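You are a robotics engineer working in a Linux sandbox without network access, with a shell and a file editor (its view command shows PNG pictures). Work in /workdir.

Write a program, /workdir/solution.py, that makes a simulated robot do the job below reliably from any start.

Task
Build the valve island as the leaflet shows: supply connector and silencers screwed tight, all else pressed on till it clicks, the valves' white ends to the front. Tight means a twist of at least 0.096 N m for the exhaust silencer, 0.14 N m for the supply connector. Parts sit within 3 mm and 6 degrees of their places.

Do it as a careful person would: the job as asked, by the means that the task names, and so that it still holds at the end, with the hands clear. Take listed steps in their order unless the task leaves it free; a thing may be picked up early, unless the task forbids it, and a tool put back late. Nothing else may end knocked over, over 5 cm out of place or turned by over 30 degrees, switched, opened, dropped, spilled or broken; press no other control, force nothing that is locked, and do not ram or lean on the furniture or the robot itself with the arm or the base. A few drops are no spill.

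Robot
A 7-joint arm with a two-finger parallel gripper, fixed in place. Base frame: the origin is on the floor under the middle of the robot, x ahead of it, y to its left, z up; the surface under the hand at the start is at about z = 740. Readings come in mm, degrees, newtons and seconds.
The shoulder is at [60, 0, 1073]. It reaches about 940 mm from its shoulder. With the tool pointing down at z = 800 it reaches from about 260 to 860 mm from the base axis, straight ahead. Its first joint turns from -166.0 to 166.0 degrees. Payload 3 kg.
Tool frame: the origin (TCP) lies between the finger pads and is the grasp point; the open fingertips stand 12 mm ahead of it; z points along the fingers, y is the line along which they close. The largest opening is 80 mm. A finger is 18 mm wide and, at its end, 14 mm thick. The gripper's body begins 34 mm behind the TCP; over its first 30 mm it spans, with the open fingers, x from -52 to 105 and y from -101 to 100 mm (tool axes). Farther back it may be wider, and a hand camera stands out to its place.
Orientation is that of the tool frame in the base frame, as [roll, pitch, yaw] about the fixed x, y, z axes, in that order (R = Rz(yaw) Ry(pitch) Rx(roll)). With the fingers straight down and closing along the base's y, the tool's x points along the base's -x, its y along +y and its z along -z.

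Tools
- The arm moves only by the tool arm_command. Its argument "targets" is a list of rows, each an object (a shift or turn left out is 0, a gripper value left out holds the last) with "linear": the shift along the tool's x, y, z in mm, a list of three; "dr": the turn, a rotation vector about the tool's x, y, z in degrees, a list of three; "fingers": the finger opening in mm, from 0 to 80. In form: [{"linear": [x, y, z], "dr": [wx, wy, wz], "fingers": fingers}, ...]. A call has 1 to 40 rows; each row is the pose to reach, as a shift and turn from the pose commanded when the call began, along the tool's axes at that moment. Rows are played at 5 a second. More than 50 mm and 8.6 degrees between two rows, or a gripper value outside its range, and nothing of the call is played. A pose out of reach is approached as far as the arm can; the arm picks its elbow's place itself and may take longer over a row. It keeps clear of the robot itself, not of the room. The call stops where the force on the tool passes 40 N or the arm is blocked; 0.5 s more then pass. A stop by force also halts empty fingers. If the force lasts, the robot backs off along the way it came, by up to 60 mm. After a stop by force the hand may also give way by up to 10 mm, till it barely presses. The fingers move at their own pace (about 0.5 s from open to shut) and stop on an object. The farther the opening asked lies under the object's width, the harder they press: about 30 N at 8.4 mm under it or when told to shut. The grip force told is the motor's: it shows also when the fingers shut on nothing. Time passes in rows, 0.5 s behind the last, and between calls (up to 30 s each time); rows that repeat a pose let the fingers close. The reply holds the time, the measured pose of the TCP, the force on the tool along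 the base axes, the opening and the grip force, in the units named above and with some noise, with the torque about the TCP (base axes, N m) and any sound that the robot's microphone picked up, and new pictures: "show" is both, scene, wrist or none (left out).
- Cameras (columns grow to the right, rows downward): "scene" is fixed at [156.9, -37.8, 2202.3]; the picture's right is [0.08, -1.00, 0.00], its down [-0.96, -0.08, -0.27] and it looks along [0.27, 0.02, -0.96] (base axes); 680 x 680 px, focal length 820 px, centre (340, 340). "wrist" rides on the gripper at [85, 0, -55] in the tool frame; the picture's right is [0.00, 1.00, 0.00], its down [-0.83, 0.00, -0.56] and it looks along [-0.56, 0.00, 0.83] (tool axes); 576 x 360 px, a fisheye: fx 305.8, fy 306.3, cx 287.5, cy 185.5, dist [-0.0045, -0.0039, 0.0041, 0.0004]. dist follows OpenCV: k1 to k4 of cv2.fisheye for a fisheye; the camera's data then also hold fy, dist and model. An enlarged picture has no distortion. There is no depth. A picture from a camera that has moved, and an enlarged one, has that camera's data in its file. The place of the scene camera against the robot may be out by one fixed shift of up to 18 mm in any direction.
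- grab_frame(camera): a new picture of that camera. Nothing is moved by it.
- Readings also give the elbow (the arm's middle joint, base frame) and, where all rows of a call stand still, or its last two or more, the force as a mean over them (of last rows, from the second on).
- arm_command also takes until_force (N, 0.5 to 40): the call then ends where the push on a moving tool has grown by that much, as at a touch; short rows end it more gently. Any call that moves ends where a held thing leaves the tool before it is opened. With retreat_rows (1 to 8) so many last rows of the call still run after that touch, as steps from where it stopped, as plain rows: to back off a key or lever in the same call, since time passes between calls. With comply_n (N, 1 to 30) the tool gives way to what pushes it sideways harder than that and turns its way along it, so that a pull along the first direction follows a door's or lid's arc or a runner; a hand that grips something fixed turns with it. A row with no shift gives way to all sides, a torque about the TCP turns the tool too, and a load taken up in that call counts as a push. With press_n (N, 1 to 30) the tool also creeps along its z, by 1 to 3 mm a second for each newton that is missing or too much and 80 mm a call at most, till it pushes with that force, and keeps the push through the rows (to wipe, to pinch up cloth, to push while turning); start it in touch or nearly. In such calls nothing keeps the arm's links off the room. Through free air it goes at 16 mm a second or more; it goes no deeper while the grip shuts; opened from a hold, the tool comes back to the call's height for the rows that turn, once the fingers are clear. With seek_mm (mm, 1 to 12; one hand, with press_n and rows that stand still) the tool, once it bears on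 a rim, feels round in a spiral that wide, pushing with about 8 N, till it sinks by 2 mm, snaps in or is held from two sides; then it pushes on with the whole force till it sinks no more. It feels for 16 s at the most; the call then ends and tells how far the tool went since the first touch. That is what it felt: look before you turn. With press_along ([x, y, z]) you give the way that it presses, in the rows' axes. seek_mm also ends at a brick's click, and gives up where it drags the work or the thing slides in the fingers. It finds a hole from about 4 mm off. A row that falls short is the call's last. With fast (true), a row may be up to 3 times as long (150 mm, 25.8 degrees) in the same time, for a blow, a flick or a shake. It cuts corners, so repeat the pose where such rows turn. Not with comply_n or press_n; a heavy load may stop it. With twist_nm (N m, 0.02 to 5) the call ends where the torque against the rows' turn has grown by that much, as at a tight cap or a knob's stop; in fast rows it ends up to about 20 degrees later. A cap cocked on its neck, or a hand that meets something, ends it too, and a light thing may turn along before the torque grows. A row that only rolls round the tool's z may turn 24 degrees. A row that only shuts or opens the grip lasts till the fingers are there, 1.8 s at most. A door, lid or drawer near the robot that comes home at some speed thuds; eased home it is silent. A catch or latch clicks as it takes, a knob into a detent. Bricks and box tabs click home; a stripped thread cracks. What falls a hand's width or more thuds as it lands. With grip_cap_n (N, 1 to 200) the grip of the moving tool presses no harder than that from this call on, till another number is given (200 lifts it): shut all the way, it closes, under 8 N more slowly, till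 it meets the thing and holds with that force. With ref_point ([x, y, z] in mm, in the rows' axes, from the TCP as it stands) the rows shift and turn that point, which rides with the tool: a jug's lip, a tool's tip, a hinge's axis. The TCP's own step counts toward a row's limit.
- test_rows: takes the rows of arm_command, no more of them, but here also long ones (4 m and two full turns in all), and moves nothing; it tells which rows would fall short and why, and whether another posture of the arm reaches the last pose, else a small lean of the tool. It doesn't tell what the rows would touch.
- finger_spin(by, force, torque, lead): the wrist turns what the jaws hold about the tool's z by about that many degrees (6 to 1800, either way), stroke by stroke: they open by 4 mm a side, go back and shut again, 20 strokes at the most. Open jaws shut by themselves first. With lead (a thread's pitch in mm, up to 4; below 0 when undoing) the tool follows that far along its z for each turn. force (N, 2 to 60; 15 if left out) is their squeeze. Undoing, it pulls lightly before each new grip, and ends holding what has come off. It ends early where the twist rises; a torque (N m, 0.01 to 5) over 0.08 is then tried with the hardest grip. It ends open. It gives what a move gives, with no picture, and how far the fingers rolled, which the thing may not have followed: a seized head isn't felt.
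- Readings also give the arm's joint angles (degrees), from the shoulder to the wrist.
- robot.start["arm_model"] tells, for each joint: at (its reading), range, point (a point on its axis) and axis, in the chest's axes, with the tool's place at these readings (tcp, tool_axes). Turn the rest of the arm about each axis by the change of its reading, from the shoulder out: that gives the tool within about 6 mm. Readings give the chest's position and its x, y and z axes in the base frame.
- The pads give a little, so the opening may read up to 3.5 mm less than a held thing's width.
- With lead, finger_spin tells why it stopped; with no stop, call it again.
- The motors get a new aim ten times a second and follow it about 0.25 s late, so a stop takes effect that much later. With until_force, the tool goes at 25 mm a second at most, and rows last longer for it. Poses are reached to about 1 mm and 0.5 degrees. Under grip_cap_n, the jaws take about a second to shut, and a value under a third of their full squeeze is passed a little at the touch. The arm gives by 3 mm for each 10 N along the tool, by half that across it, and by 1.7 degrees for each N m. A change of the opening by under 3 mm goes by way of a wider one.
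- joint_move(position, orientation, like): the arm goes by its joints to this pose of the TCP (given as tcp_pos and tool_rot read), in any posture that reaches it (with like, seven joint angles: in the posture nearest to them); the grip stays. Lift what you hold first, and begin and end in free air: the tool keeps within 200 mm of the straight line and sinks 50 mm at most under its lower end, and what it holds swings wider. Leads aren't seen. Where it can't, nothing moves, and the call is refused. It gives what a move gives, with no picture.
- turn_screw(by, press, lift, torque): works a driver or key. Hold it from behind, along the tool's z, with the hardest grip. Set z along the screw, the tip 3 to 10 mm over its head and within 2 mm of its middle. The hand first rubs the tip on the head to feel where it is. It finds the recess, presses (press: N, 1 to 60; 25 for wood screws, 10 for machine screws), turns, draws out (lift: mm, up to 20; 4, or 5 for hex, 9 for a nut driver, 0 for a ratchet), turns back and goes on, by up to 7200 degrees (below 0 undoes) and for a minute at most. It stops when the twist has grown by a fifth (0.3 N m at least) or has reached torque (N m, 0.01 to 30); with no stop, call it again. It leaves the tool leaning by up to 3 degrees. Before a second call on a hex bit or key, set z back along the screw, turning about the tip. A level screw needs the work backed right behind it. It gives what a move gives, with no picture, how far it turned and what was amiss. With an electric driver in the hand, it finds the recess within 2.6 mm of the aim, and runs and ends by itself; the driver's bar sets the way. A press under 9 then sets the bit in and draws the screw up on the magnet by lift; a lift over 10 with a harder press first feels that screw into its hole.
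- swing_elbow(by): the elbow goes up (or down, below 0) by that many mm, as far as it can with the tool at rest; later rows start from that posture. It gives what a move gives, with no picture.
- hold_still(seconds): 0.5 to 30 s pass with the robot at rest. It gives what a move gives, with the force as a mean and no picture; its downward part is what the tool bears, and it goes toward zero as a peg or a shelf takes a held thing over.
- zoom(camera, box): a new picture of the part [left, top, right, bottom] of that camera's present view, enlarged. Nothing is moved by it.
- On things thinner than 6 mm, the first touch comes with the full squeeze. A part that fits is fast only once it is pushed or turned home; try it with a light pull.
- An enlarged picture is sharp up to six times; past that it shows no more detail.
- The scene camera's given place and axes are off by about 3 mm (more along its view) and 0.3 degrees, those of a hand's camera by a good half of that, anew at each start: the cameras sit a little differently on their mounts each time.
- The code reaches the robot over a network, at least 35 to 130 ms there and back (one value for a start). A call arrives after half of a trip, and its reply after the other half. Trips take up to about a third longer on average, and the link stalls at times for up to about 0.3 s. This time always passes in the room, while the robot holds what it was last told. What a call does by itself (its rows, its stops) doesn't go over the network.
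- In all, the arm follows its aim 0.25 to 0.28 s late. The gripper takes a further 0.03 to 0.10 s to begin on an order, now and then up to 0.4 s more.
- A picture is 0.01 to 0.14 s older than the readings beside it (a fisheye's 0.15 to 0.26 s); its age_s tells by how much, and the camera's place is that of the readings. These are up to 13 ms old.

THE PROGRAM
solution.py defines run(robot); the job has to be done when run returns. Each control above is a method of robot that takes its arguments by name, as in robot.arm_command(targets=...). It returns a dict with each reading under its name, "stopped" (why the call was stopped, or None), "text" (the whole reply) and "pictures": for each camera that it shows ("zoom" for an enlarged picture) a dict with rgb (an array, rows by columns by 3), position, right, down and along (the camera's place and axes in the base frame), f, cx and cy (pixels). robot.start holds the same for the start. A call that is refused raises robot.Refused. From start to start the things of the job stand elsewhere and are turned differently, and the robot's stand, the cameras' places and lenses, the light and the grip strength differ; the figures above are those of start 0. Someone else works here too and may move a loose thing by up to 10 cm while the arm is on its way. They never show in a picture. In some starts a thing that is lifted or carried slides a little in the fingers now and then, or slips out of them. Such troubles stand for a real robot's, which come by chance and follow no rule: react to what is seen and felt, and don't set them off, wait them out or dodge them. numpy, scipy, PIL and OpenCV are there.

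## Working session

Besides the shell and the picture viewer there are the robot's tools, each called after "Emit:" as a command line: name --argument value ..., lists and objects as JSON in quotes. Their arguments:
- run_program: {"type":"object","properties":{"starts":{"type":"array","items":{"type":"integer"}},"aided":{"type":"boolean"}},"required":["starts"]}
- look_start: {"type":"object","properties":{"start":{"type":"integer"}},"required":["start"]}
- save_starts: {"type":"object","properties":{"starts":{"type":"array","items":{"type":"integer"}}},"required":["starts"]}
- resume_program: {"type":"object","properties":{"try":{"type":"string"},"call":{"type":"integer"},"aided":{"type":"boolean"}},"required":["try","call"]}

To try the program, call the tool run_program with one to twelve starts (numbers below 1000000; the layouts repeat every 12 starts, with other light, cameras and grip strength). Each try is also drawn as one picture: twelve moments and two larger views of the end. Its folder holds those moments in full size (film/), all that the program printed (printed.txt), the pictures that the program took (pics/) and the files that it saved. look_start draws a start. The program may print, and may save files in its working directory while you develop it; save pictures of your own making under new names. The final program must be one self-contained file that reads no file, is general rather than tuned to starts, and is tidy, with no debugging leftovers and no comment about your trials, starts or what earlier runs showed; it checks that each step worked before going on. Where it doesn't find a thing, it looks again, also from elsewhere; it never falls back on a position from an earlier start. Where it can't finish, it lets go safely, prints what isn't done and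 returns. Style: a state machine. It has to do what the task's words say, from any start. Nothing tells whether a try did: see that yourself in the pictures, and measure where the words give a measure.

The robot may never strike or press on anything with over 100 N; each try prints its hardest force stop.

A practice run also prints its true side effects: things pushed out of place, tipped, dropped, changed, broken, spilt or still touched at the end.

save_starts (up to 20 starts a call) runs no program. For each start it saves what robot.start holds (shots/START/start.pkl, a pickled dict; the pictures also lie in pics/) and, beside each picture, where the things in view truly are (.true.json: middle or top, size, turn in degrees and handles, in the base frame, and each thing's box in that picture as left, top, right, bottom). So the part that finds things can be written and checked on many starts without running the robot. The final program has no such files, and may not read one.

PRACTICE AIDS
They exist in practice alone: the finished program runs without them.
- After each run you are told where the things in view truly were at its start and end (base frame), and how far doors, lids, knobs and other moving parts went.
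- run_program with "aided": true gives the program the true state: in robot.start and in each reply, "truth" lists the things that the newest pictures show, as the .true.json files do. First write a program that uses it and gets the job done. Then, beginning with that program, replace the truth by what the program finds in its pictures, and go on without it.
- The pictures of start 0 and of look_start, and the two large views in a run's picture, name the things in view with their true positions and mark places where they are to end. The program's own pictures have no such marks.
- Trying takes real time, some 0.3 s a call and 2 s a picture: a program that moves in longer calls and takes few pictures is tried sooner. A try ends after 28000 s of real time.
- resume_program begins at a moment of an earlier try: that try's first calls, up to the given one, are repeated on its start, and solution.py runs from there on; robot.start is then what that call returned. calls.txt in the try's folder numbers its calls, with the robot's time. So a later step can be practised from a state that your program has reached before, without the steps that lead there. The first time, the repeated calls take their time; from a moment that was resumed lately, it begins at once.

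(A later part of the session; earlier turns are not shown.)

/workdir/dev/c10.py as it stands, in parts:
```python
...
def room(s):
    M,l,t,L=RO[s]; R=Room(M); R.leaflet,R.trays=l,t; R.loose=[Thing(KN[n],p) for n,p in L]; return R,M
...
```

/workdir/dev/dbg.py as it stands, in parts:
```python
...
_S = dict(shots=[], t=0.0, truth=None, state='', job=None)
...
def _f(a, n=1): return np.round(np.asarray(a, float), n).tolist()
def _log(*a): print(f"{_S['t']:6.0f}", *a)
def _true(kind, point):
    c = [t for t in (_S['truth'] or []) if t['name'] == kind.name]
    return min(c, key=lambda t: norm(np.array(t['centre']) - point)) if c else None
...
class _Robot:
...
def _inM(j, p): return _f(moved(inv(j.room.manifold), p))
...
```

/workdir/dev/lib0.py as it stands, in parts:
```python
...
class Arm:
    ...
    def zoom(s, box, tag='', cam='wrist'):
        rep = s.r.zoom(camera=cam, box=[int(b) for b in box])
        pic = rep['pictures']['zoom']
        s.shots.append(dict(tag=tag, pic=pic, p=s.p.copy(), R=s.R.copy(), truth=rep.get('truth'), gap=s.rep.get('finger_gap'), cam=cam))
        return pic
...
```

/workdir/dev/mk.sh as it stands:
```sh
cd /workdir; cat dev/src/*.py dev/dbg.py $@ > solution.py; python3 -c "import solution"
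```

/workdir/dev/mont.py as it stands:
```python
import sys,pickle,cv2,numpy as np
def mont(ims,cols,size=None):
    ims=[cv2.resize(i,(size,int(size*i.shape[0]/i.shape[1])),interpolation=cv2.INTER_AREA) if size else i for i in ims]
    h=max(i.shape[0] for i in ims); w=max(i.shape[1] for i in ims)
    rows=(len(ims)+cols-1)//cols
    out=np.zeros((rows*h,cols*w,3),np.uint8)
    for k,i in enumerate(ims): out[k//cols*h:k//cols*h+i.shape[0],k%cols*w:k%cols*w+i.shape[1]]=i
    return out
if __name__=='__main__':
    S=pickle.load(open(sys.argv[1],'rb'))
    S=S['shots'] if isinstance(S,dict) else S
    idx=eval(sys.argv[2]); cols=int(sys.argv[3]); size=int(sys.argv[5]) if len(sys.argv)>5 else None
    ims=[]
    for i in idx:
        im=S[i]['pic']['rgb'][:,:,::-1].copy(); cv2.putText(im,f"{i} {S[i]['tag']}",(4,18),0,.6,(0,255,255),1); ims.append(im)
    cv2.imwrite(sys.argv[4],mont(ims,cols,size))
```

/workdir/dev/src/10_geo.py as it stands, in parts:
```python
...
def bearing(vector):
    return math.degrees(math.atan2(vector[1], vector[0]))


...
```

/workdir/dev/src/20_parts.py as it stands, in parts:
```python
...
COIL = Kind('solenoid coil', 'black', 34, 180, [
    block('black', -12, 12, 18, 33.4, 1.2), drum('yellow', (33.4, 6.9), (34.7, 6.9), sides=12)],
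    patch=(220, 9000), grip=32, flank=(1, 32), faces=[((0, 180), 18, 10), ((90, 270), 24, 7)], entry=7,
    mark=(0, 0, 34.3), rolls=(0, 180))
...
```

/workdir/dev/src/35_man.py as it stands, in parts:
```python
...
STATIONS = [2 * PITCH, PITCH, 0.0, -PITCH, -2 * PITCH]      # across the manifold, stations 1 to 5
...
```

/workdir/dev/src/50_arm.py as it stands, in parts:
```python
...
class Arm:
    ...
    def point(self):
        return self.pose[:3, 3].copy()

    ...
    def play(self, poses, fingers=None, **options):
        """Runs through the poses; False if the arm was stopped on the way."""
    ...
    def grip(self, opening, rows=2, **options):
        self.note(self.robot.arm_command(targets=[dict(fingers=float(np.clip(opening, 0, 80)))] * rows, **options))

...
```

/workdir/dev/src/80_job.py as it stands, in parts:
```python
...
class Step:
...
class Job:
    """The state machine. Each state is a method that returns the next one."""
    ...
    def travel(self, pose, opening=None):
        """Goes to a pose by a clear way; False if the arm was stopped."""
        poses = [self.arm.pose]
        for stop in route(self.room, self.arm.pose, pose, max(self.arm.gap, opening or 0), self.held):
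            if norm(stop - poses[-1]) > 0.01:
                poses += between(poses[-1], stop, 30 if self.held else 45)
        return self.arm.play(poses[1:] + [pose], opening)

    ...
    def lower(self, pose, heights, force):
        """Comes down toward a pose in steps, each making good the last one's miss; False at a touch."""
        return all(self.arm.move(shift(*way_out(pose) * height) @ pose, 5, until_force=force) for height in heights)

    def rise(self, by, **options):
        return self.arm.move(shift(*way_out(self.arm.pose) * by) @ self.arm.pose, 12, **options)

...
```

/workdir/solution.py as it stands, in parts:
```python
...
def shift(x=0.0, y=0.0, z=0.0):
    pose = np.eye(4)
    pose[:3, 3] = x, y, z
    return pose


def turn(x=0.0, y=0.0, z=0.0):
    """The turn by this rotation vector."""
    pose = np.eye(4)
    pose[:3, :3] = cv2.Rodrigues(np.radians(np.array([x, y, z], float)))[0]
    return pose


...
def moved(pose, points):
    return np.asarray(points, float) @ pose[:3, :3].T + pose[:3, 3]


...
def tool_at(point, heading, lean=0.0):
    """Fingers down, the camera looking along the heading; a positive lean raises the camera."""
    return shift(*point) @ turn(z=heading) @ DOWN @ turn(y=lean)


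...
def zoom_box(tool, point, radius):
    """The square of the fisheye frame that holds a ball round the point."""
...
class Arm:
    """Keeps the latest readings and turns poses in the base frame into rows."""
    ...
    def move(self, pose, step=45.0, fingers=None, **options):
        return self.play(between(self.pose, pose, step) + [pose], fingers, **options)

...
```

```bash
cd /workdir; sed -n '146,215p' runs/019_start111/printed.txt | cut -c1-210; echo; sed -n '268,290p' runs/018_start74/printed.txt | cut -c1-210; tail -5 runs/019_start111/printed.txt | cut -c1-200; ls runs/019_start111
```

```text
   811 carry -> press (0.0s #76) 
   811 follow_slide -> True (0.1s #77) same held c[0.01, -0.03, 14.29] r[0.0, -0.0, -0.0] s1.00  ownTilt 0 gap 17.1
   816 line_up -> True (0.1s #77) off [-0.54, -0.19, 8.91] rot [-0.3, -0.1, -0.3] F [-0.1, 1.1, -0.5] gap 17.1
   820    > arm_ {'until_force': 12} |  | snap | p [532.0, 495.4, 801.9] F [-1.1, -3.4, 7.4] T [-0.03, -0.03, -0.02] gap 17.1 
   820 sink ->  (0.0s #77) off [0.49, 0.37, 0.31] rot [0.2, 0.1, 0.2] F [-1.1, -3.4, 7.4] gap 17.1
   822    > arm_ {} |  | pop | p [532.0, 495.6, 801.7] F [0.3, -0.6, -0.2] T [0.0, -0.02, -0.01] gap 19.3 
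   823 press -> confirm (0.1s #77) 
   825 confirm -> next_step (0.1s #78) done True 
   825 next_step -> feel_top (0.0s #78) === blanking cover station 3 try 2 J[45.0, 41.0, 1.0, 95.0, -1.0, 44.0, 2.0]
   834    > arm_ {'until_force': 12} | stopped in row 10: the force on the tool changed by as much as was asked; the commanded pose now lies on the r |  | p [528.0, 440.6, 800.5] F [-0.4, 0.7, 0.2] T [0.0, -0.0
   835 feel_top -> next_step (0.0s #78) 
   835 next_step -> feel_top (0.0s #78) === single valve station 2 try 2 J[26.0, 36.0, 18.0, 106.0, -17.0, 40.0, -81.0]
   842    > arm_ {'until_force': 12} | stopped in row 11: the force on the tool changed by as much as was asked; the commanded pose now lies on the r |  | p [504.2, 467.0, 814.4] F [-0.5, -1.1, 0.9] T [0.0, 0.0
   843 feel_top -> next_step (0.0s #78) 
   843 next_step -> feel_top (0.0s #78) === double valve station 1 try 2 J[28.0, 35.0, 19.0, 105.0, -17.0, 42.0, -78.0]
   850    > arm_ {'until_force': 12} | stopped in row 12: the force on the tool changed by as much as was asked; the commanded pose now lies on the r |  | p [479.2, 490.6, 820.4] F [0.4, -0.3, 0.0] T [-0.01, -0
   852 feel_top -> next_step (0.0s #78) 
   852 next_step -> feel_top (0.0s #78) === solenoid coil station 1 try 2 J[30.0, 35.0, 20.0, 105.0, -17.0, 44.0, -75.0]
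   860    > arm_ {'until_force': 12} | stopped in row 11: the force on the tool changed by as much as was asked; the commanded pose now lies on the r | snap | p [508.1, 519.7, 816.4] F [-1.4, -1.6, 2.8] T [-0.0
   862    > arm_ {} |  | pop | p [507.9, 520.4, 851.5] F [0.0, 0.2, 0.0] T [-0.02, -0.02, 0.0] gap 0.3 
   862 feel_top -> next_step (0.0s #78) 
   862 next_step -> feel_top (0.0s #78) === single valve station 2 try 3 J[46.0, 40.0, 4.0, 94.0, -4.0, 46.0, 7.0]
   871    > arm_ {'until_force': 12} | stopped in row 11: the force on the tool changed by as much as was asked; the commanded pose now lies on the r |  | p [503.3, 467.1, 814.4] F [-0.9, -0.8, 0.4] T [0.0, -0.
   872 feel_top -> next_step (0.0s #78) 
   872 next_step -> feel_top (0.0s #78) === double valve station 1 try 3 J[26.0, 35.0, 22.0, 106.0, -18.0, 43.0, -77.0]
   879    > arm_ {'until_force': 12} | stopped in row 10: the force on the tool changed by as much as was asked; the commanded pose now lies on the r |  | p [478.8, 490.4, 820.2] F [-0.6, -0.5, 1.0] T [-0.01, 0
   880 feel_top -> next_step (0.0s #78) 
   880 next_step -> feel_top (0.0s #78) === solenoid coil station 1 try 3 J[28.0, 35.0, 23.0, 105.0, -19.0, 44.0, -74.0]
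   889    > arm_ {'until_force': 12} | stopped in row 12: the force on the tool changed by as much as was asked; the commanded pose now lies on the r | snap | p [507.7, 519.9, 816.5] F [0.3, -0.2, -0.1] T [0.02
   891 feel_top -> next_step (0.0s #78) 
   891 next_step -> feel_top (0.0s #78) === solenoid coil station 2 try 3 J[44.0, 40.0, 6.0, 94.0, -6.0, 46.0, 8.0]
   897    > arm_ {'until_force': 12} | stopped in row 9: the force on the tool changed by as much as was asked; the commanded pose now lies on the ro |  | p [532.4, 494.2, 816.6] F [0.2, 0.8, 0.4] T [0.04, 0.0,
   898 feel_top -> next_step (0.0s #78) 
   898 next_step -> examine (0.0s #78) === solenoid coil station 4 try 1 J[41.0, 39.0, 6.0, 95.0, -6.0, 46.0, 5.0]
   903 examine -> read_mark (0.3s #80) [151.1, 144.0, -13.1] tilt 0 s0.96  loose 6
   903 choose_grip -> pick (0.1s #80) cost 9.0 seated True w 18 open 34.0 rel 30 at [0.0, 0.0, 32.0] lean 10 roll 40/4 reach 699/569
   912 feel_hold ->  (0.1s #82) held c[2.09, -0.02, 14.84] r[0.0, 0.0, -0.0] s1.00  gap 17.1
   914 pick -> carry (0.2s #82) 
   916 carry -> press (0.0s #82) 
   916 follow_slide -> True (0.1s #83) same held c[2.09, -0.02, 14.84] r[0.0, 0.0, -0.0] s1.00  ownTilt 0 gap 17.1
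   922 line_up -> True (0.1s #83) off [0.25, 0.95, 9.72] rot [-0.4, 0.0, -0.3] F [0.5, 0.2, 0.0] gap 17.1
   925    > arm_ {'until_force': 12} | stopped in row 12: the force on the tool changed by as much as was asked; the commanded pose now lies on the r | snap | p [579.9, 447.0, 802.4] F [1.5, 2.2, -1.6] T [-0.18
   925 sink ->  (0.0s #83) off [0.62, 0.13, 0.12] rot [-0.1, 0.1, 0.1] F [1.5, 2.2, -1.6] gap 17.1
   928 press -> confirm (0.1s #83) 
   929 confirm -> next_step (0.1s #84) done True 
   929 next_step -> examine (0.0s #84) === solenoid coil station 5 try 1 J[35.0, 38.0, 6.0, 104.0, -5.0, 28.0, -2.0]
   934 examine -> read_mark (0.4s #86) [-198.3, 45.2, -13.0] tilt 0 s0.90  loose 5
   934 choose_grip -> pick (0.2s #86) cost 5.7 seated True w 18 open 34.0 rel 19.7 at [0.0, 0.0, 32.0] lean 0 roll -20/7 reach 370/604
   943 feel_hold ->  (0.1s #88) held c[0.29, -0.07, 14.72] r[0.1, -0.5, -0.0] s1.00  gap 17.5
   945 pick -> carry (0.2s #88) 
   948 carry -> press (0.0s #88) 
   948 follow_slide -> True (0.1s #89) same held c[0.29, -0.07, 14.72] r[0.1, -0.5, -0.0] s1.00  ownTilt 0 gap 17.5
   953 line_up -> True (0.1s #89) off [0.05, 0.09, 8.59] rot [0.0, 0.2, 0.0] F [-0.8, 0.1, -0.7] gap 17.5
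   956    > arm_ {'until_force': 12} |  | snap | p [604.4, 423.2, 802.3] F [3.1, 4.8, 2.8] T [0.03, 0.24, -0.01] gap 17.5 
   956 sink ->  (0.0s #89) off [0.4, 0.08, 0.28] rot [0.1, -0.3, 0.0] F [3.1, 4.8, 2.8] gap 17.5
   959    > arm_ {} |  | pop | p [604.8, 423.5, 802.4] F [0.2, -0.1, 0.2] T [-0.02, 0.0, 0.03] gap 20.1 
   960 press -> confirm (0.1s #89) 
   961 confirm -> next_step (0.1s #90) done True 
   961 next_step -> feel_top (0.0s #90) === single valve station 4 try 2 J[32.0, 42.0, 7.0, 93.0, -7.0, 45.0, -4.0]
   971    > arm_ {'until_force': 12} | stopped in row 11: the force on the tool changed by as much as was asked; the commanded pose now lies on the r |  | p [550.1, 418.5, 814.4] F [-0.2, 0.2, 0.1] T [0.04, -0.
   972 feel_top -> next_step (0.0s #90) 
   972 next_step -> feel_top (0.0s #90) === double valve station 5 try 2 J[18.0, 36.0, 25.0, 105.0, -22.0, 43.0, -81.0]
   979    > arm_ {'until_force': 12} | stopped in row 11: the force on the tool changed by as much as was asked; the commanded pose now lies on the r |  | p [576.1, 394.7, 820.3] F [-0.2, 0.2, 0.7] T [-0.01, 0.
   980 feel_top -> next_step (0.0s #90) 
   980 next_step -> feel_top (0.0s #90) === solenoid coil station 4 try 2 J[14.0, 36.0, 25.0, 104.0, -21.0, 44.0, -85.0]
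   989    > arm_ {'until_force': 12} | stopped in row 12: the force on the tool changed by as much as was asked; the commanded pose now lies on the r |  | p [578.6, 448.2, 816.1] F [-0.6, -1.3, 1.5] T [-0.04, 0
   991 feel_top -> next_step (0.0s #90) 
   991 next_step -> feel_top (0.0s #90) === solenoid coil station 5 try 2 J[33.0, 40.0, 9.0, 95.0, -8.0, 46.0, 0.0]
   998    > arm_ {'until_force': 12} | stopped in row 11: the force on the tool changed by as much as was asked; the commanded pose now lies on the r |  | p [605.1, 422.7, 816.3] F [-0.3, -1.0, -0.1] T [-0.04, 
   999 feel_top -> next_step (0.0s #90) 

  1112 pick -> carry (0.1s #138) 
  1116 carry -> press (0.0s #138) 
  1116 follow_slide -> True (0.1s #139) same held c[0.29, -0.0, 15.18] r[-0.0, -0.0, -0.0] s1.00 true-in-tool [-0.0, 0.3, 15.2] tilt 1 ownTilt 0 gap 17.4
  1122 line_up -> True (0.1s #139) off [-0.23, -0.49, 8.62] rot [-0.3, -0.1, 0.2] F [-0.1, 0.4, -0.5] gap 17.4
  1125    > arm_ {'until_force': 12} |  | snap | p [568.5, 458.6, 802.3] F [-3.2, -3.2, 8.6] T [-0.18, 0.0, 0.01] gap 17.4 
  1125 sink ->  (0.0s #139) off [-0.19, 0.06, -0.28] rot [-0.2, 0.2, 0.2] F [-3.2, -3.2, 8.6] gap 17.4
  1127    > arm_ {} |  | pop | p [568.0, 458.3, 801.4] F [0.0, -0.2, 0.3] T [-0.02, -0.04, 0.03] gap 19.2 
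  1128 press -> confirm (0.1s #139) 
  1130 confirm -> next_step (0.1s #140) done True err[0.5, 0.3, 0.4] dyaw -1.0 tilt 0.0/0
  1130 next_step -> feel_top (0.0s #140) === single valve station 4 try 2 J[32.0, 42.0, 12.0, 94.0, -11.0, 45.0, 4.0]
  1139    > arm_ {'until_force': 12} | stopped in row 11: the force on the tool changed by as much as was asked; the commanded pose now lies on the r |  | p [516.0, 454.6, 814.3] F [-0.3, -1.1, 1.5] T [0.0, 0.0
  1140 feel_top -> next_step (0.0s #140) 
  1140 next_step -> feel_top (0.0s #140) === double valve station 5 try 2 J[18.0, 38.0, 29.0, 105.0, -25.0, 44.0, -74.0]
  1147    > arm_ {'until_force': 12} | stopped in row 10: the force on the tool changed by as much as was asked; the commanded pose now lies on the r |  | p [540.7, 430.4, 820.4] F [-0.3, -0.8, -0.4] T [0.02, -
  1148 feel_top -> next_step (0.0s #140) 
  1148 next_step -> feel_top (0.0s #140) === solenoid coil station 4 try 2 J[15.0, 37.0, 29.0, 105.0, -25.0, 44.0, -78.0]
  1158    > arm_ {'until_force': 12} | stopped in row 12: the force on the tool changed by as much as was asked; the commanded pose now lies on the r |  | p [545.4, 482.9, 816.2] F [-0.3, -0.1, 0.2] T [-0.01, 0
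  1159 feel_top -> next_step (0.0s #140) 
  1159 next_step -> feel_top (0.0s #140) === solenoid coil station 5 try 3 J[34.0, 40.0, 12.0, 95.0, -11.0, 46.0, 6.0]
  1166    > arm_ {'until_force': 12} | stopped in row 11: the force on the tool changed by as much as was asked; the commanded pose now lies on the r |  | p [569.0, 458.2, 816.3] F [-1.1, -0.3, 0.3] T [-0.03, 0
  1167 feel_top -> next_step (0.0s #140) 
  1167 next_step -> examine (0.0s #140) === hose fitting station 1 try 1 J[32.0, 40.0, 12.0, 95.0, -11.0, 46.0, 3.0]
  1173 examine -> choose_grip (0.7s #142) [93.4, -155.0, -14.5] tilt 0 s0.82 err[-0.2, -0.4, 0.9] dyaw 0.0 tilt 0.0/0 loose 4



                                                                                                                                                                                                        
real 1625 sim 1178 done 16 tries [1, 1, 1, 2, 3, 3, 3, 3, 3, 3, 2, 2, 1, 1, 2, 2]
calls.txt
film
film.png
pics
printed.txt
shots.pkl
solution.py
```

```bash
cd /workdir; head -5 runs/019_start111/calls.txt | cut -c1-300; awk '/ 95[0-9]\.| 96[0-9]\.| 98[0-9]\./' runs/019_start111/calls.txt | cut -c1-260 | head -40; ls runs | tail -20; ls dev
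```

```text
1 2.1 s arm_command
2 2.2 s zoom
3 4.8 s arm_command
4 4.9 s zoom
5 6.9 s arm_command
397 951.0 s arm_command
398 952.1 s arm_command
399 953.3 s arm_command
400 956.3 s arm_command
401 957.2 s arm_command
402 958.8 s arm_command
403 960.2 s arm_command
404 961.3 s arm_command
405 961.4 s zoom
406 965.0 s arm_command
407 966.6 s arm_command
408 967.8 s arm_command
415 980.3 s arm_command
416 983.7 s arm_command
417 985.3 s arm_command
418 986.4 s arm_command
419 989.3 s arm_command
019_start105
019_start106
019_start107
019_start108
019_start109
019_start110
019_start111
020_start84
020_start85
020_start86
020_start87
020_start88
020_start89
021_start84
021_start89
021_start90
021_start91
022_start89
022_start90
022_start91
an1.py
base.py
c1.py
c10.py
c11.py
c12.py
c2.py
c3.py
c4.py
c5.py
c6.py
c7.py
c8.py
c9.py
cal.pkl
cal1.py
cal2.py
cal4.pkl
dbg.py
e1.py
e10.py
e11.py
e12.py
e13.py
e2.py
e3.py
e4.py
e5.py
e6.py
e7.py
e8.py
e9.py
ed.py
h0.py
h1.py
h2.py
h3.py
h4.py
h5.py
h6.py
h7.py
h8.py
l1.py
l2.py
l3.py
l4.py
lcases.pkl
lg.sh
lib0.py
lres.pkl
m1.py
mk.sh
mont.py
n1.py
ov.py
pp.py
rooms.pkl
src
src_bak1
src_bak2
st.py
sum.sh
v1.py
v2.py
vl.py
w1.py
```

```bash
cd /workdir; cat dev/base.py | head -30; grep -n "calibrate" runs/019_start111/printed.txt | cut -c1-200; sed -n '164,165p;185,186p;207,216p' runs/019_start111/printed.txt | grep '>' | cut -c150-330; sed -n 405,428p runs/019_start111/calls.txt
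```

```text
import glob,pickle,os,sys,time
for f in sorted(glob.glob('/workdir/dev/src/*.py')):
    exec(compile(open(f).read(),f,'exec'))
sys.path.insert(0,'/workdir/dev')
from mont import mont
TRUE_M={0:(586,-10,0),1:(586,40,0),2:(492,478,45),3:(527.5,442.7,45),4:(586,-10,0),5:(586,-60,0),6:(456.7,442.7,45),7:(527.5,442.7,45),8:(492,407.4,45),9:(562.8,407.4,45),10:(492,478,45),11:(421.3,478,45)}
def trueM(s):
    x,y,a=TRUE_M[s%12]; return shift(x,y,770)@turn(z=a)
def load(s,run='008'):
    return pickle.load(open(f'/workdir/runs/{run}_start{s}/shots.pkl','rb'))
CAL=pickle.load(open('/workdir/dev/cal.pkl','rb'))
def views(s):
    D=load(s); mount,M=CAL[s]
    return [View(x['pic'],x['tool'],x['gap'],mount) for x in D['shots']],M,D
def tpose(t):
    return shift(*t['centre'])@turn(z=t['yaw']+90)@shift(z=-t['size'][2]/2)
def draw(im,v,kind,pose,k=1,off=(0,0),col=(0,255,255)):
    eye=moved(inv(pose),v.eye)
    for sd in kind.pieces:
        e=sd.edges; f=((eye-e[:,:1])*e[:,2:]).sum(2)>0
        p=e[f[:,0]!=f[:,1],0]
        for o in kind.pieces:
            if o is not sd: p=p[~o.hides(p,eye)]
        for q in (v.project(moved(pose,p))+0.5-off)*k-0.5:
            cv2.circle(im,tuple(np.round(q).astype(int)),1 if k>2 else 0,col,-1)
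def crop(v,P,r=32,size=400):
    c=v.project(P); h=int(r*v.focus/v.depth(P)); off=np.round(c).astype(int)-h
    A=cv2.copyMakeBorder(v.rgb,600,600,600,600,cv2.BORDER_CONSTANT)
    im=A[off[1]+600:off[1]+600+2*h,off[0]+600:off[0]+600+2*h,::-1]
    k=size/(2*h)
2:    20 survey -> calibrate (0.8s #9) 
5:    46 calibrate -> take_stock (1.7s #14) M [527.6, 442.47, 770.3] 45.02 mount [-0.34, -0.44, 1.04]
 | snap | p [508.1, 519.7, 816.4] F [-1.4, -1.6, 2.8] T [-0.03, 0.03, 0.03] gap 0.3 




 |  | p [576.1, 394.7, 820.3] F [-0.2, 0.2, 0.7] T [-0.01, 0.0, 0.0] gap 0.0 


 |  | p [578.6, 448.2, 816.1] F [-0.6, -1.3, 1.5] T [-0.04, 0.01, -0.01] gap 0.0 


 |  | p [605.1, 422.7, 816.3] F [-0.3, -1.0, -0.1] T [-0.04, 0.03, 0.04] gap 0.0 


405 961.4 s zoom
406 965.0 s arm_command
407 966.6 s arm_command
408 967.8 s arm_command
409 970.6 s arm_command
410 972.0 s arm_command
411 973.3 s arm_command
412 974.9 s arm_command
413 976.1 s arm_command
414 978.8 s arm_command
415 980.3 s arm_command
416 983.7 s arm_command
417 985.3 s arm_command
418 986.4 s arm_command
419 989.3 s arm_command
420 990.7 s arm_command
421 992.1 s arm_command
422 993.6 s arm_command
423 994.8 s arm_command
424 997.7 s arm_command
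425 999.0 s arm_command
426 1001.7 s arm_command
427 1001.7 s zoom
428 1004.2 s arm_command
```

```bash
cd /workdir; cat > dev/e14.py <<'EOF'

def run(robot):
    M = shift(527.6, 442.47, 770.3) @ turn(z=45.02)
    class R:
        def __init__(s): s.start = robot.start
        def __getattr__(s, n):
            f = getattr(robot, n)
            def g(**k):
                r = f(**k)
                print(n, {a: b for a, b in k.items() if a != 'targets'}, '|', (r.get('stopped') or '')[:30], '|', r.get('heard', ''), '|', r.get('tcp_pos'), r.get('wrist_force'), r.get('finger_gap'))
                for t in r.get('truth') or []:
                    if n == 'zoom' and t['name'] == 'solenoid coil': print('     ', t['centre'], t['tilt'], t['yaw'])
                return r
            return g
    rb = R(); arm = Arm(rb)
    print('start heard', robot.start.get('heard'))
    def look(): rb.zoom(camera='wrist', box=zoom_box(arm.pose, moved(M, [40, -51, 20]), 50))
    look()
    top = tool_at(moved(M, [40, -34, 46]), 45)
    arm.move(shift(z=30) @ top, 20, fingers=0)
    for force in (12, 20, 30):
        arm.move(shift(z=14) @ top, 5, until_force=4); arm.move(shift(z=5) @ top, 5, until_force=4)
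        arm.move(shift(z=-12) @ top, 1.2, until_force=force)
        arm.move(shift(z=30) @ top, 12)
        look()
EOF
cat dev/src/*.py dev/e14.py > solution.py; python3 -c "import solution"
```

```text
(no output)
```

Emit:
resume_program --try "019_start111" --call 404 --aided true

```text
start 111: the program ran to its end; ended at 745 s after 17 calls; force stops 4, the hardest at 43 N; side effects: none; picture: runs/023_start111/film.png
truly, at the start (base frame, mm): double valve middle [249.0, 706.0, 764.0], turned -45.0 degrees; single valve middle [208.0, 746.0, 761.0], turned 135.0 degrees; blanking cover middle [289.0, 483.0, 749.0], turned 145.0 degrees; single valve middle [308.0, 647.0, 761.0], turned -45.0 degrees; double valve middle [279.0, 677.0, 764.0], turned 135.0 degrees; solenoid coil middle [604.0, 608.0, 757.0], turned 34.0 degrees; hose fitting middle [639.0, 182.0, 755.0], turned 75.0 degrees; solenoid coil middle [532.0, 651.0, 757.0], turned -174.0 degrees; hose fitting middle [770.0, 333.0, 755.0], turned -156.0 degrees; solenoid coil middle [355.0, 334.0, 757.0], turned -61.0 degrees; hose fitting middle [434.0, 373.0, 755.0], turned 31.0 degrees; solenoid coil middle [464.0, 627.0, 757.0], turned 24.0 degrees; hose fitting middle [775.0, 58.0, 755.0], turned -59.0 degrees; exhaust silencer middle [708.0, 301.0, 771.0], turned -45.0 degrees; exhaust silencer middle [750.0, 258.0, 771.0], turned -45.0 degrees; supply connector middle [793.0, 216.0, 768.0], turned -45.0 degrees
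truly, at the end (base frame, mm): double valve middle [249.0, 706.0, 764.0], turned -45.0 degrees; single valve middle [208.0, 746.0, 761.0], turned 135.0 degrees; blanking cover middle [289.0, 483.0, 749.0], turned 145.0 degrees; single valve middle [308.0, 647.0, 761.0], turned -45.0 degrees; double valve middle [279.0, 677.0, 764.0], turned 135.0 degrees; solenoid coil middle [604.0, 608.0, 757.0], turned 34.0 degrees; solenoid coil middle [532.0, 651.0, 757.0], turned -174.0 degrees; hose fitting middle [770.0, 333.0, 755.0], turned -156.0 degrees; solenoid coil middle [355.0, 334.0, 757.0], turned -61.0 degrees; hose fitting middle [434.0, 373.0, 755.0], turned 31.0 degrees; solenoid coil middle [464.0, 627.0, 757.0], turned 24.0 degrees; hose fitting middle [775.0, 58.0, 755.0], turned -59.0 degrees; exhaust silencer middle [708.0, 301.0, 771.0], turned -45.0 degrees; exhaust silencer middle [750.0, 258.0, 771.0], turned -45.0 degrees; supply connector middle [441.0, 529.0, 780.0], turned -109.0 degrees; fittings tray middle [732.0, 240.0, 749.0], turned -45.0 degrees
start heard None
zoom {'camera': 'wrist', 'box': [488, 260, 576, 348]} |  |  | None None None
      [604.0, 608.0, 757.0] 0 34.0
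      [532.0, 651.0, 757.0] 0 -174.0
      [355.0, 334.0, 757.0] 0 -61.0
      [464.0, 627.0, 757.0] 0 24.0
arm_command {} |  |  | [579.3, 446.3, 847.2] [0.4, -0.8, -0.4] 0.0
arm_command {'until_force': 4} |  |  | [579.7, 446.9, 831.1] [-0.2, 0.0, 0.6] 0.0
arm_command {'until_force': 4} |  |  | [580.0, 445.7, 821.2] [-0.1, 0.0, -0.2] 0.0
arm_command {'until_force': 12} |  |  | [578.7, 447.6, 804.8] [0.1, -0.7, 0.3] 0.0
arm_command {} |  |  | [581.1, 447.2, 845.8] [0.6, -0.2, 0.5] 0.0
zoom {'camera': 'wrist', 'box': [145, 97, 356, 307]} |  |  | None None None
      [604.0, 608.0, 757.0] 0 34.0
      [532.0, 651.0, 757.0] 0 -174.0
      [355.0, 334.0, 757.0] 0 -61.0
      [464.0, 627.0, 757.0] 0 24.0
arm_command {'until_force': 4} |  |  | [579.3, 445.5, 829.4] [0.8, -0.2, -0.2] 0.0
arm_command {'until_force': 4} |  |  | [580.1, 446.0, 821.1] [-0.3, 0.0, 0.1] 0.0
arm_command {'until_force': 20} |  |  | [579.1, 449.2, 805.0] [0.0, 0.6, 1.0] 0.0
arm_command {} |  |  | [580.0, 445.6, 847.3] [0.9, 0.8, 1.0] 0.0
zoom {'camera': 'wrist', 'box': [149, 99, 356, 306]} |  |  | None None None
      [604.0, 608.0, 757.0] 0 34.0
      [532.0, 651.0, 757.0] 0 -174.0
      [355.0, 334.0, 757.0] 0 -61.0
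      [464.0, 627.0, 757.0] 0 24.0
arm_command {'until_force': 4} |  |  | [579.8, 445.8, 829.9] [0.6, -1.3, 0.3] 0.0
arm_command {'until_force': 4} |  |  | [580.2, 446.8, 820.9] [0.1, 0.4, -0.9] 0.0
arm_command {'until_force': 30} |  |  | [579.7, 447.0, 804.6] [-0.4, 0.7, 0.0] 0.0
arm_command {} |  |  | [579.0, 446.6, 847.7] [0.1, -0.5, -0.2] 0.0
zoom {'camera': 'wrist', 'box': [146, 99, 353, 305]} |  |  | None None None
      [604.0, 608.0, 757.0] 0 34.0
      [532.0, 651.0, 757.0] 0 -174.0
      [355.0, 334.0, 757.0] 0 -61.0
      [464.0, 627.0, 757.0] 0 24.0
```

```bash
cd /workdir; cat dev/e11.py; echo ------; cat dev/e12.py; echo -----; cat dev/e13.py; grep -h "pop" runs/019_*/printed.txt | awk '{print $NF}' | sort -n | tr '\n' ' '
```

```text
def run(robot):
    import random
    j = Job(_Robot(robot)); _S['job'] = j; R = j.robot; arm = j.arm
    j.steps = j.steps[:3] + [Step(COIL, f'station {n}', (40, STATIONS[n - 1], 0)) for n in (1, 2, 4, 5)]
    COIL.faces = COIL.faces[:1]; Job.TRIES = 6
    random.seed(str(robot.start['tcp_pos']) + str(robot.start['wrist_force']))
    def release():
        if arm.force[2] > 2: j.rise(0.2 * arm.force[2])
        if j.plan.seated and j.plan.release < 21:
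            cap = random.choice([1, 2, 3]); arm.heard = ''
            r = arm.note(R.arm_command(targets=[dict(fingers=0)] * 4, grip_cap_n=cap))
            _log('VAR cap', cap, r['finger_gap'], r['grasp_force'], arm.heard)
            top = shift(z=24) @ arm.pose
            for k in range(1, 7):
                r = arm.note(R.arm_command(targets=arm.rows([shift(z=4 * k - 24) @ top] * 2)))
                _log('VAR   up', 4 * k, r['finger_gap'], r['grasp_force'], _f(arm.force), arm.heard, arm.stopped[:50])
            arm.grip(j.plan.release, 3, grip_cap_n=200)
            j.held = None; j.rise(15)
        else:
            arm.grip(j.plan.release, 3)
            j.held = None; j.rise(35)
    j.release = release
    try:
        j.run()
        M = j.room.manifold
        for s in j.steps[3:]:
            if s.thing:
                j.step = s; arm.heard = ''; j.feel_top(); _log('VAR feel', s.place, s.done, arm.heard)
        for s in j.steps[:3]:
            if not s.done: continue
            seat = M @ shift(*s.foot); H = bearing(M[:3, 0])
            tool = tool_at(moved(seat, [0, 0, s.kind.grip]), H)
            if s.kind is CONNECTOR:
                vs = []
                for pose in viewpoints(j.room, s.thing):
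                    j.travel(pose, 80); vs.append(j.look(s.thing.centre, 60))
                pose, _ = max((fit_edges(vs, s.kind, seat @ turn(z=a), [1, 1, 1, 1, 1, 8], (2.5, 1.5, 0.8)) for a in (0, 20, 40)), key=lambda f: f[1])
                tool = tool_at(tool[:3, 3], H + (bearing(pose[:3, 0]) - H + 30) % 60 - 30)
            j.travel(shift(z=40) @ tool, 40); j.lower(tool, (16, 7, 0), 7); arm.grip(0, 4)
            base = arm.pose.copy(); out = []
            def tq():
                rs = [R.arm_command(targets=[dict(linear=[0, 0, 0])]) for _ in range(7)]; arm.note(rs[-1])
                return round(float(np.mean([r['torque'][2] for r in rs])), 3)
            out.append((0, tq()))
            for a in (0.3, 0.6, 0.9, 1.2, 1.6, 2, 3, 4, 6, 9):
                R.arm_command(targets=[dict(dr=[0, 0, -(a - out[-1][0])])] * 2); t = tq(); out.append((a, t))
            _log('VAR torque', s.kind.name, 'gap', arm.gap, out, 'turned', _f(rotvec(arm.pose @ inv(base))))
            arm.grip(40, 3); j.rise(40)
    finally:
        print('\n' * 3 + ' ' * 1400)
------

def run(robot):
    j = Job(_Robot(robot)); _S['job'] = j; R = robot; arm = j.arm
    j.steps = j.steps[:3]
    conf = j.confirm
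    def confirm():
        s = j.step; H = split(arm.pose)[1]
        arm.move(shift(z=-35) @ arm.pose, 5, until_force=7); r = R.arm_command(targets=[dict(fingers=0)] * 4); arm.note(r)
        def tq():
            rs = [R.arm_command(targets=[dict(linear=[0, 0, 0])]) for _ in range(5)]; arm.note(rs[-1])
            return round(float(np.mean([r['torque'][2] for r in rs])), 2)
        out = [tq()]; g0 = (r['finger_gap'], r['grasp_force']); a = 0
        for step in [1] * 4 + [2] * 3 + [5] * 4 + [10] * 7:
            r = R.arm_command(targets=[dict(dr=[0, 0, step * k / 3]) for k in (1, 2, 3, 3)]); a += step
            out.append(f"{a}:{tq()}{r.get('heard', '')}{'!' if r['stopped'] else ''}")
        _log('VAR', s.kind.name, g0, *out, 'gap', arm.gap)
        arm.grip(40, 3); j.rise(40)
        return conf()
    j.confirm = confirm
    try: j.run()
    finally: print('\n' * 3 + ' ' * 1400)
-----

def run(robot):
    j = Job(_Robot(robot)); _S['job'] = j; R = robot; arm = j.arm
    j.steps = j.steps[:3]
    conf = j.confirm
    def confirm():
        s = j.step; seat = j.seat
        def yaw():
            j.look(seat[:3, 3], 60); return _true(s.kind, seat[:3, 3])['yaw']
        def at(h): arm.move(placed(arm.pose, moved(seat, [0, 0, h])), 5, until_force=7)
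        def spin(t):
            r = arm.note(R.finger_spin(by=120, force=60, torque=t, lead=THREAD)); return f"[{r.get('fingers rolled')} {arm.stopped[:24]} {r.get('heard', '')}] yaw {yaw()}"
        def sweep(step, n):
            r = R.arm_command(targets=[dict(fingers=0)] * 4); arm.note(r); out = [f"gap {arm.gap} F {r['grasp_force']}"]
            for i in range(n):
                rs = [R.arm_command(targets=[dict(dr=[0, 0, step * k / 3]) for k in (1, 2, 3)])] + [R.arm_command(targets=[dict(linear=[0, 0, 0])]) for _ in range(2)]
                arm.note(rs[-1]); out.append(f"{yaw():.0f}:{np.mean([r['torque'][2] for r in rs]):.2f}{rs[0].get('heard', '')}")
            arm.grip(40, 3); return ' '.join(out)
        _log('VAR', s.kind.name, 'yaw0', yaw())
        at(s.kind.grip + 1.5); _log('VAR  high spin', spin(0.35))
        if s.kind is SILENCER:
            arm.grip(40); at(22.5); _log('VAR  low spin', spin(0.35))
            _log('VAR  low on', sweep(4, 8))
        _log('VAR  off', sweep(-3, 14))
        j.rise(50)
        return conf()
    j.confirm = confirm
    try: j.run()
    finally: print('\n' * 3 + ' ' * 1400)
0.3 15.2 19.1 19.1 19.2 19.2 19.2 19.3 19.3 19.4 19.4 19.4 19.4 19.4 19.5 19.6 19.6 19.7 19.7 19.7 19.8 19.9 19.9 19.9 19.9 20.1 20.1 20.1 20.2 20.2 20.2 20.3 
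```

```bash
cd /workdir; cat > dev/e15.py <<'EOF'

def run(robot):
    import random
    j = Job(_Robot(robot)); _S['job'] = j; R = robot; arm = j.arm
    j.steps = [Step(COIL, 'station 4', (40, STATIONS[3], 0))]
    COIL.faces = COIL.faces[:1]; Job.TRIES = 6
    random.seed(str(robot.start['tcp_pos']) + str(robot.start['wrist_force']))
    j.inspect = lambda: None
    try:
        j.run()
        arm.robot = robot
        M = j.room.manifold; H = bearing(M[:3, 0]); s = j.steps[0]
        top = tool_at(moved(M, [40, -34, 46]), H); own = tool_at(moved(M, [40, -34, 32]), H)
        j.travel(shift(z=30) @ top, 0)
        def heard():
            h = arm.heard; arm.heard = ''; return h or '-'
        def truth():
            j.look(top[:3, 3], 50); t = _true(COIL, top[:3, 3]); return f"{_inM(j, t['centre'])} t{t['tilt']} y{t['yaw']}"
        def press(force, wiggle=False):
            arm.move(shift(z=25) @ top, 20, fingers=0); j.lower(top, (14, 5), 4); arm.move(shift(z=-12) @ top, 1.2, until_force=force)
            out = f"P{force} {heard()} z{arm.point[2] - top[2, 3]:.1f} F{_f(M[:3, :3].T @ arm.force)}"
            if wiggle:
                p = arm.pose
                arm.play([p @ shift(x, y, 0) for x, y in ((0, 0), (0, 0), (1, 0), (0, 1), (-1, 0), (0, -1), (1, 0), (0, 1), (-1, 0), (0, -1), (0, 0), (0, 0))], press_n=10)
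                out += f" W {heard()}"
            j.rise(25); return out + f" up {heard()}"
        def pull():
            arm.move(shift(z=35) @ own, 20, fingers=34); j.lower(own, (16, 7, 0), 7); arm.grip(0, 4); out = f"PULL grip {heard()}"
            p = arm.pose
            for k in range(1, 9):
                arm.play([shift(z=0.7 * k) @ p] * 3); out += f" {arm.force[2]:.1f}{arm.heard}"; arm.heard = ''
            arm.move(shift(z=-4) @ own, 1.2, until_force=12); out += f" push {heard()}"
            if arm.force[2] > 2: j.rise(0.2 * arm.force[2])
            arm.grip(30, 3); j.rise(35); return out + f" {heard()}"
        odd = 0
        for i in range(46):
            dy = random.uniform(-0.5, 0.5); tool = tool_at(moved(M, [40, -68 + dy, 32]), H)
            arm.move(shift(z=30) @ tool, 20, fingers=17.3); j.lower(tool, (18, 8, 0), 7); a = heard()
            arm.grip(19.7, 3); b = heard(); j.rise(35); c = heard()
            tr = truth() if i % 6 == 0 else ''
            p = press(12)
            _log('VAR', i, f'dy {dy:.1f}', a, b, c, tr, '|', p)
            popped = 'pop' in a + b + c
            if popped and 'snap' not in p + a + b + c or 'pop' in p:
                odd += 1
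                _log('VAR  ODD', truth())
                if odd % 2 == 0:
                    p = press(12); _log('VAR   ', p)
                    if 'snap' not in p: p = press(25); _log('VAR   ', p)
                    if 'snap' not in p: p = press(12, True); _log('VAR   ', p)
                _log('VAR   ', pull())
            elif i % 15 == 3: _log('VAR    check', pull())
    finally:
        print('\n' * 3 + ' ' * 1400)
EOF
sh dev/mk.sh dev/e15.py
```

```text
(no output)
```

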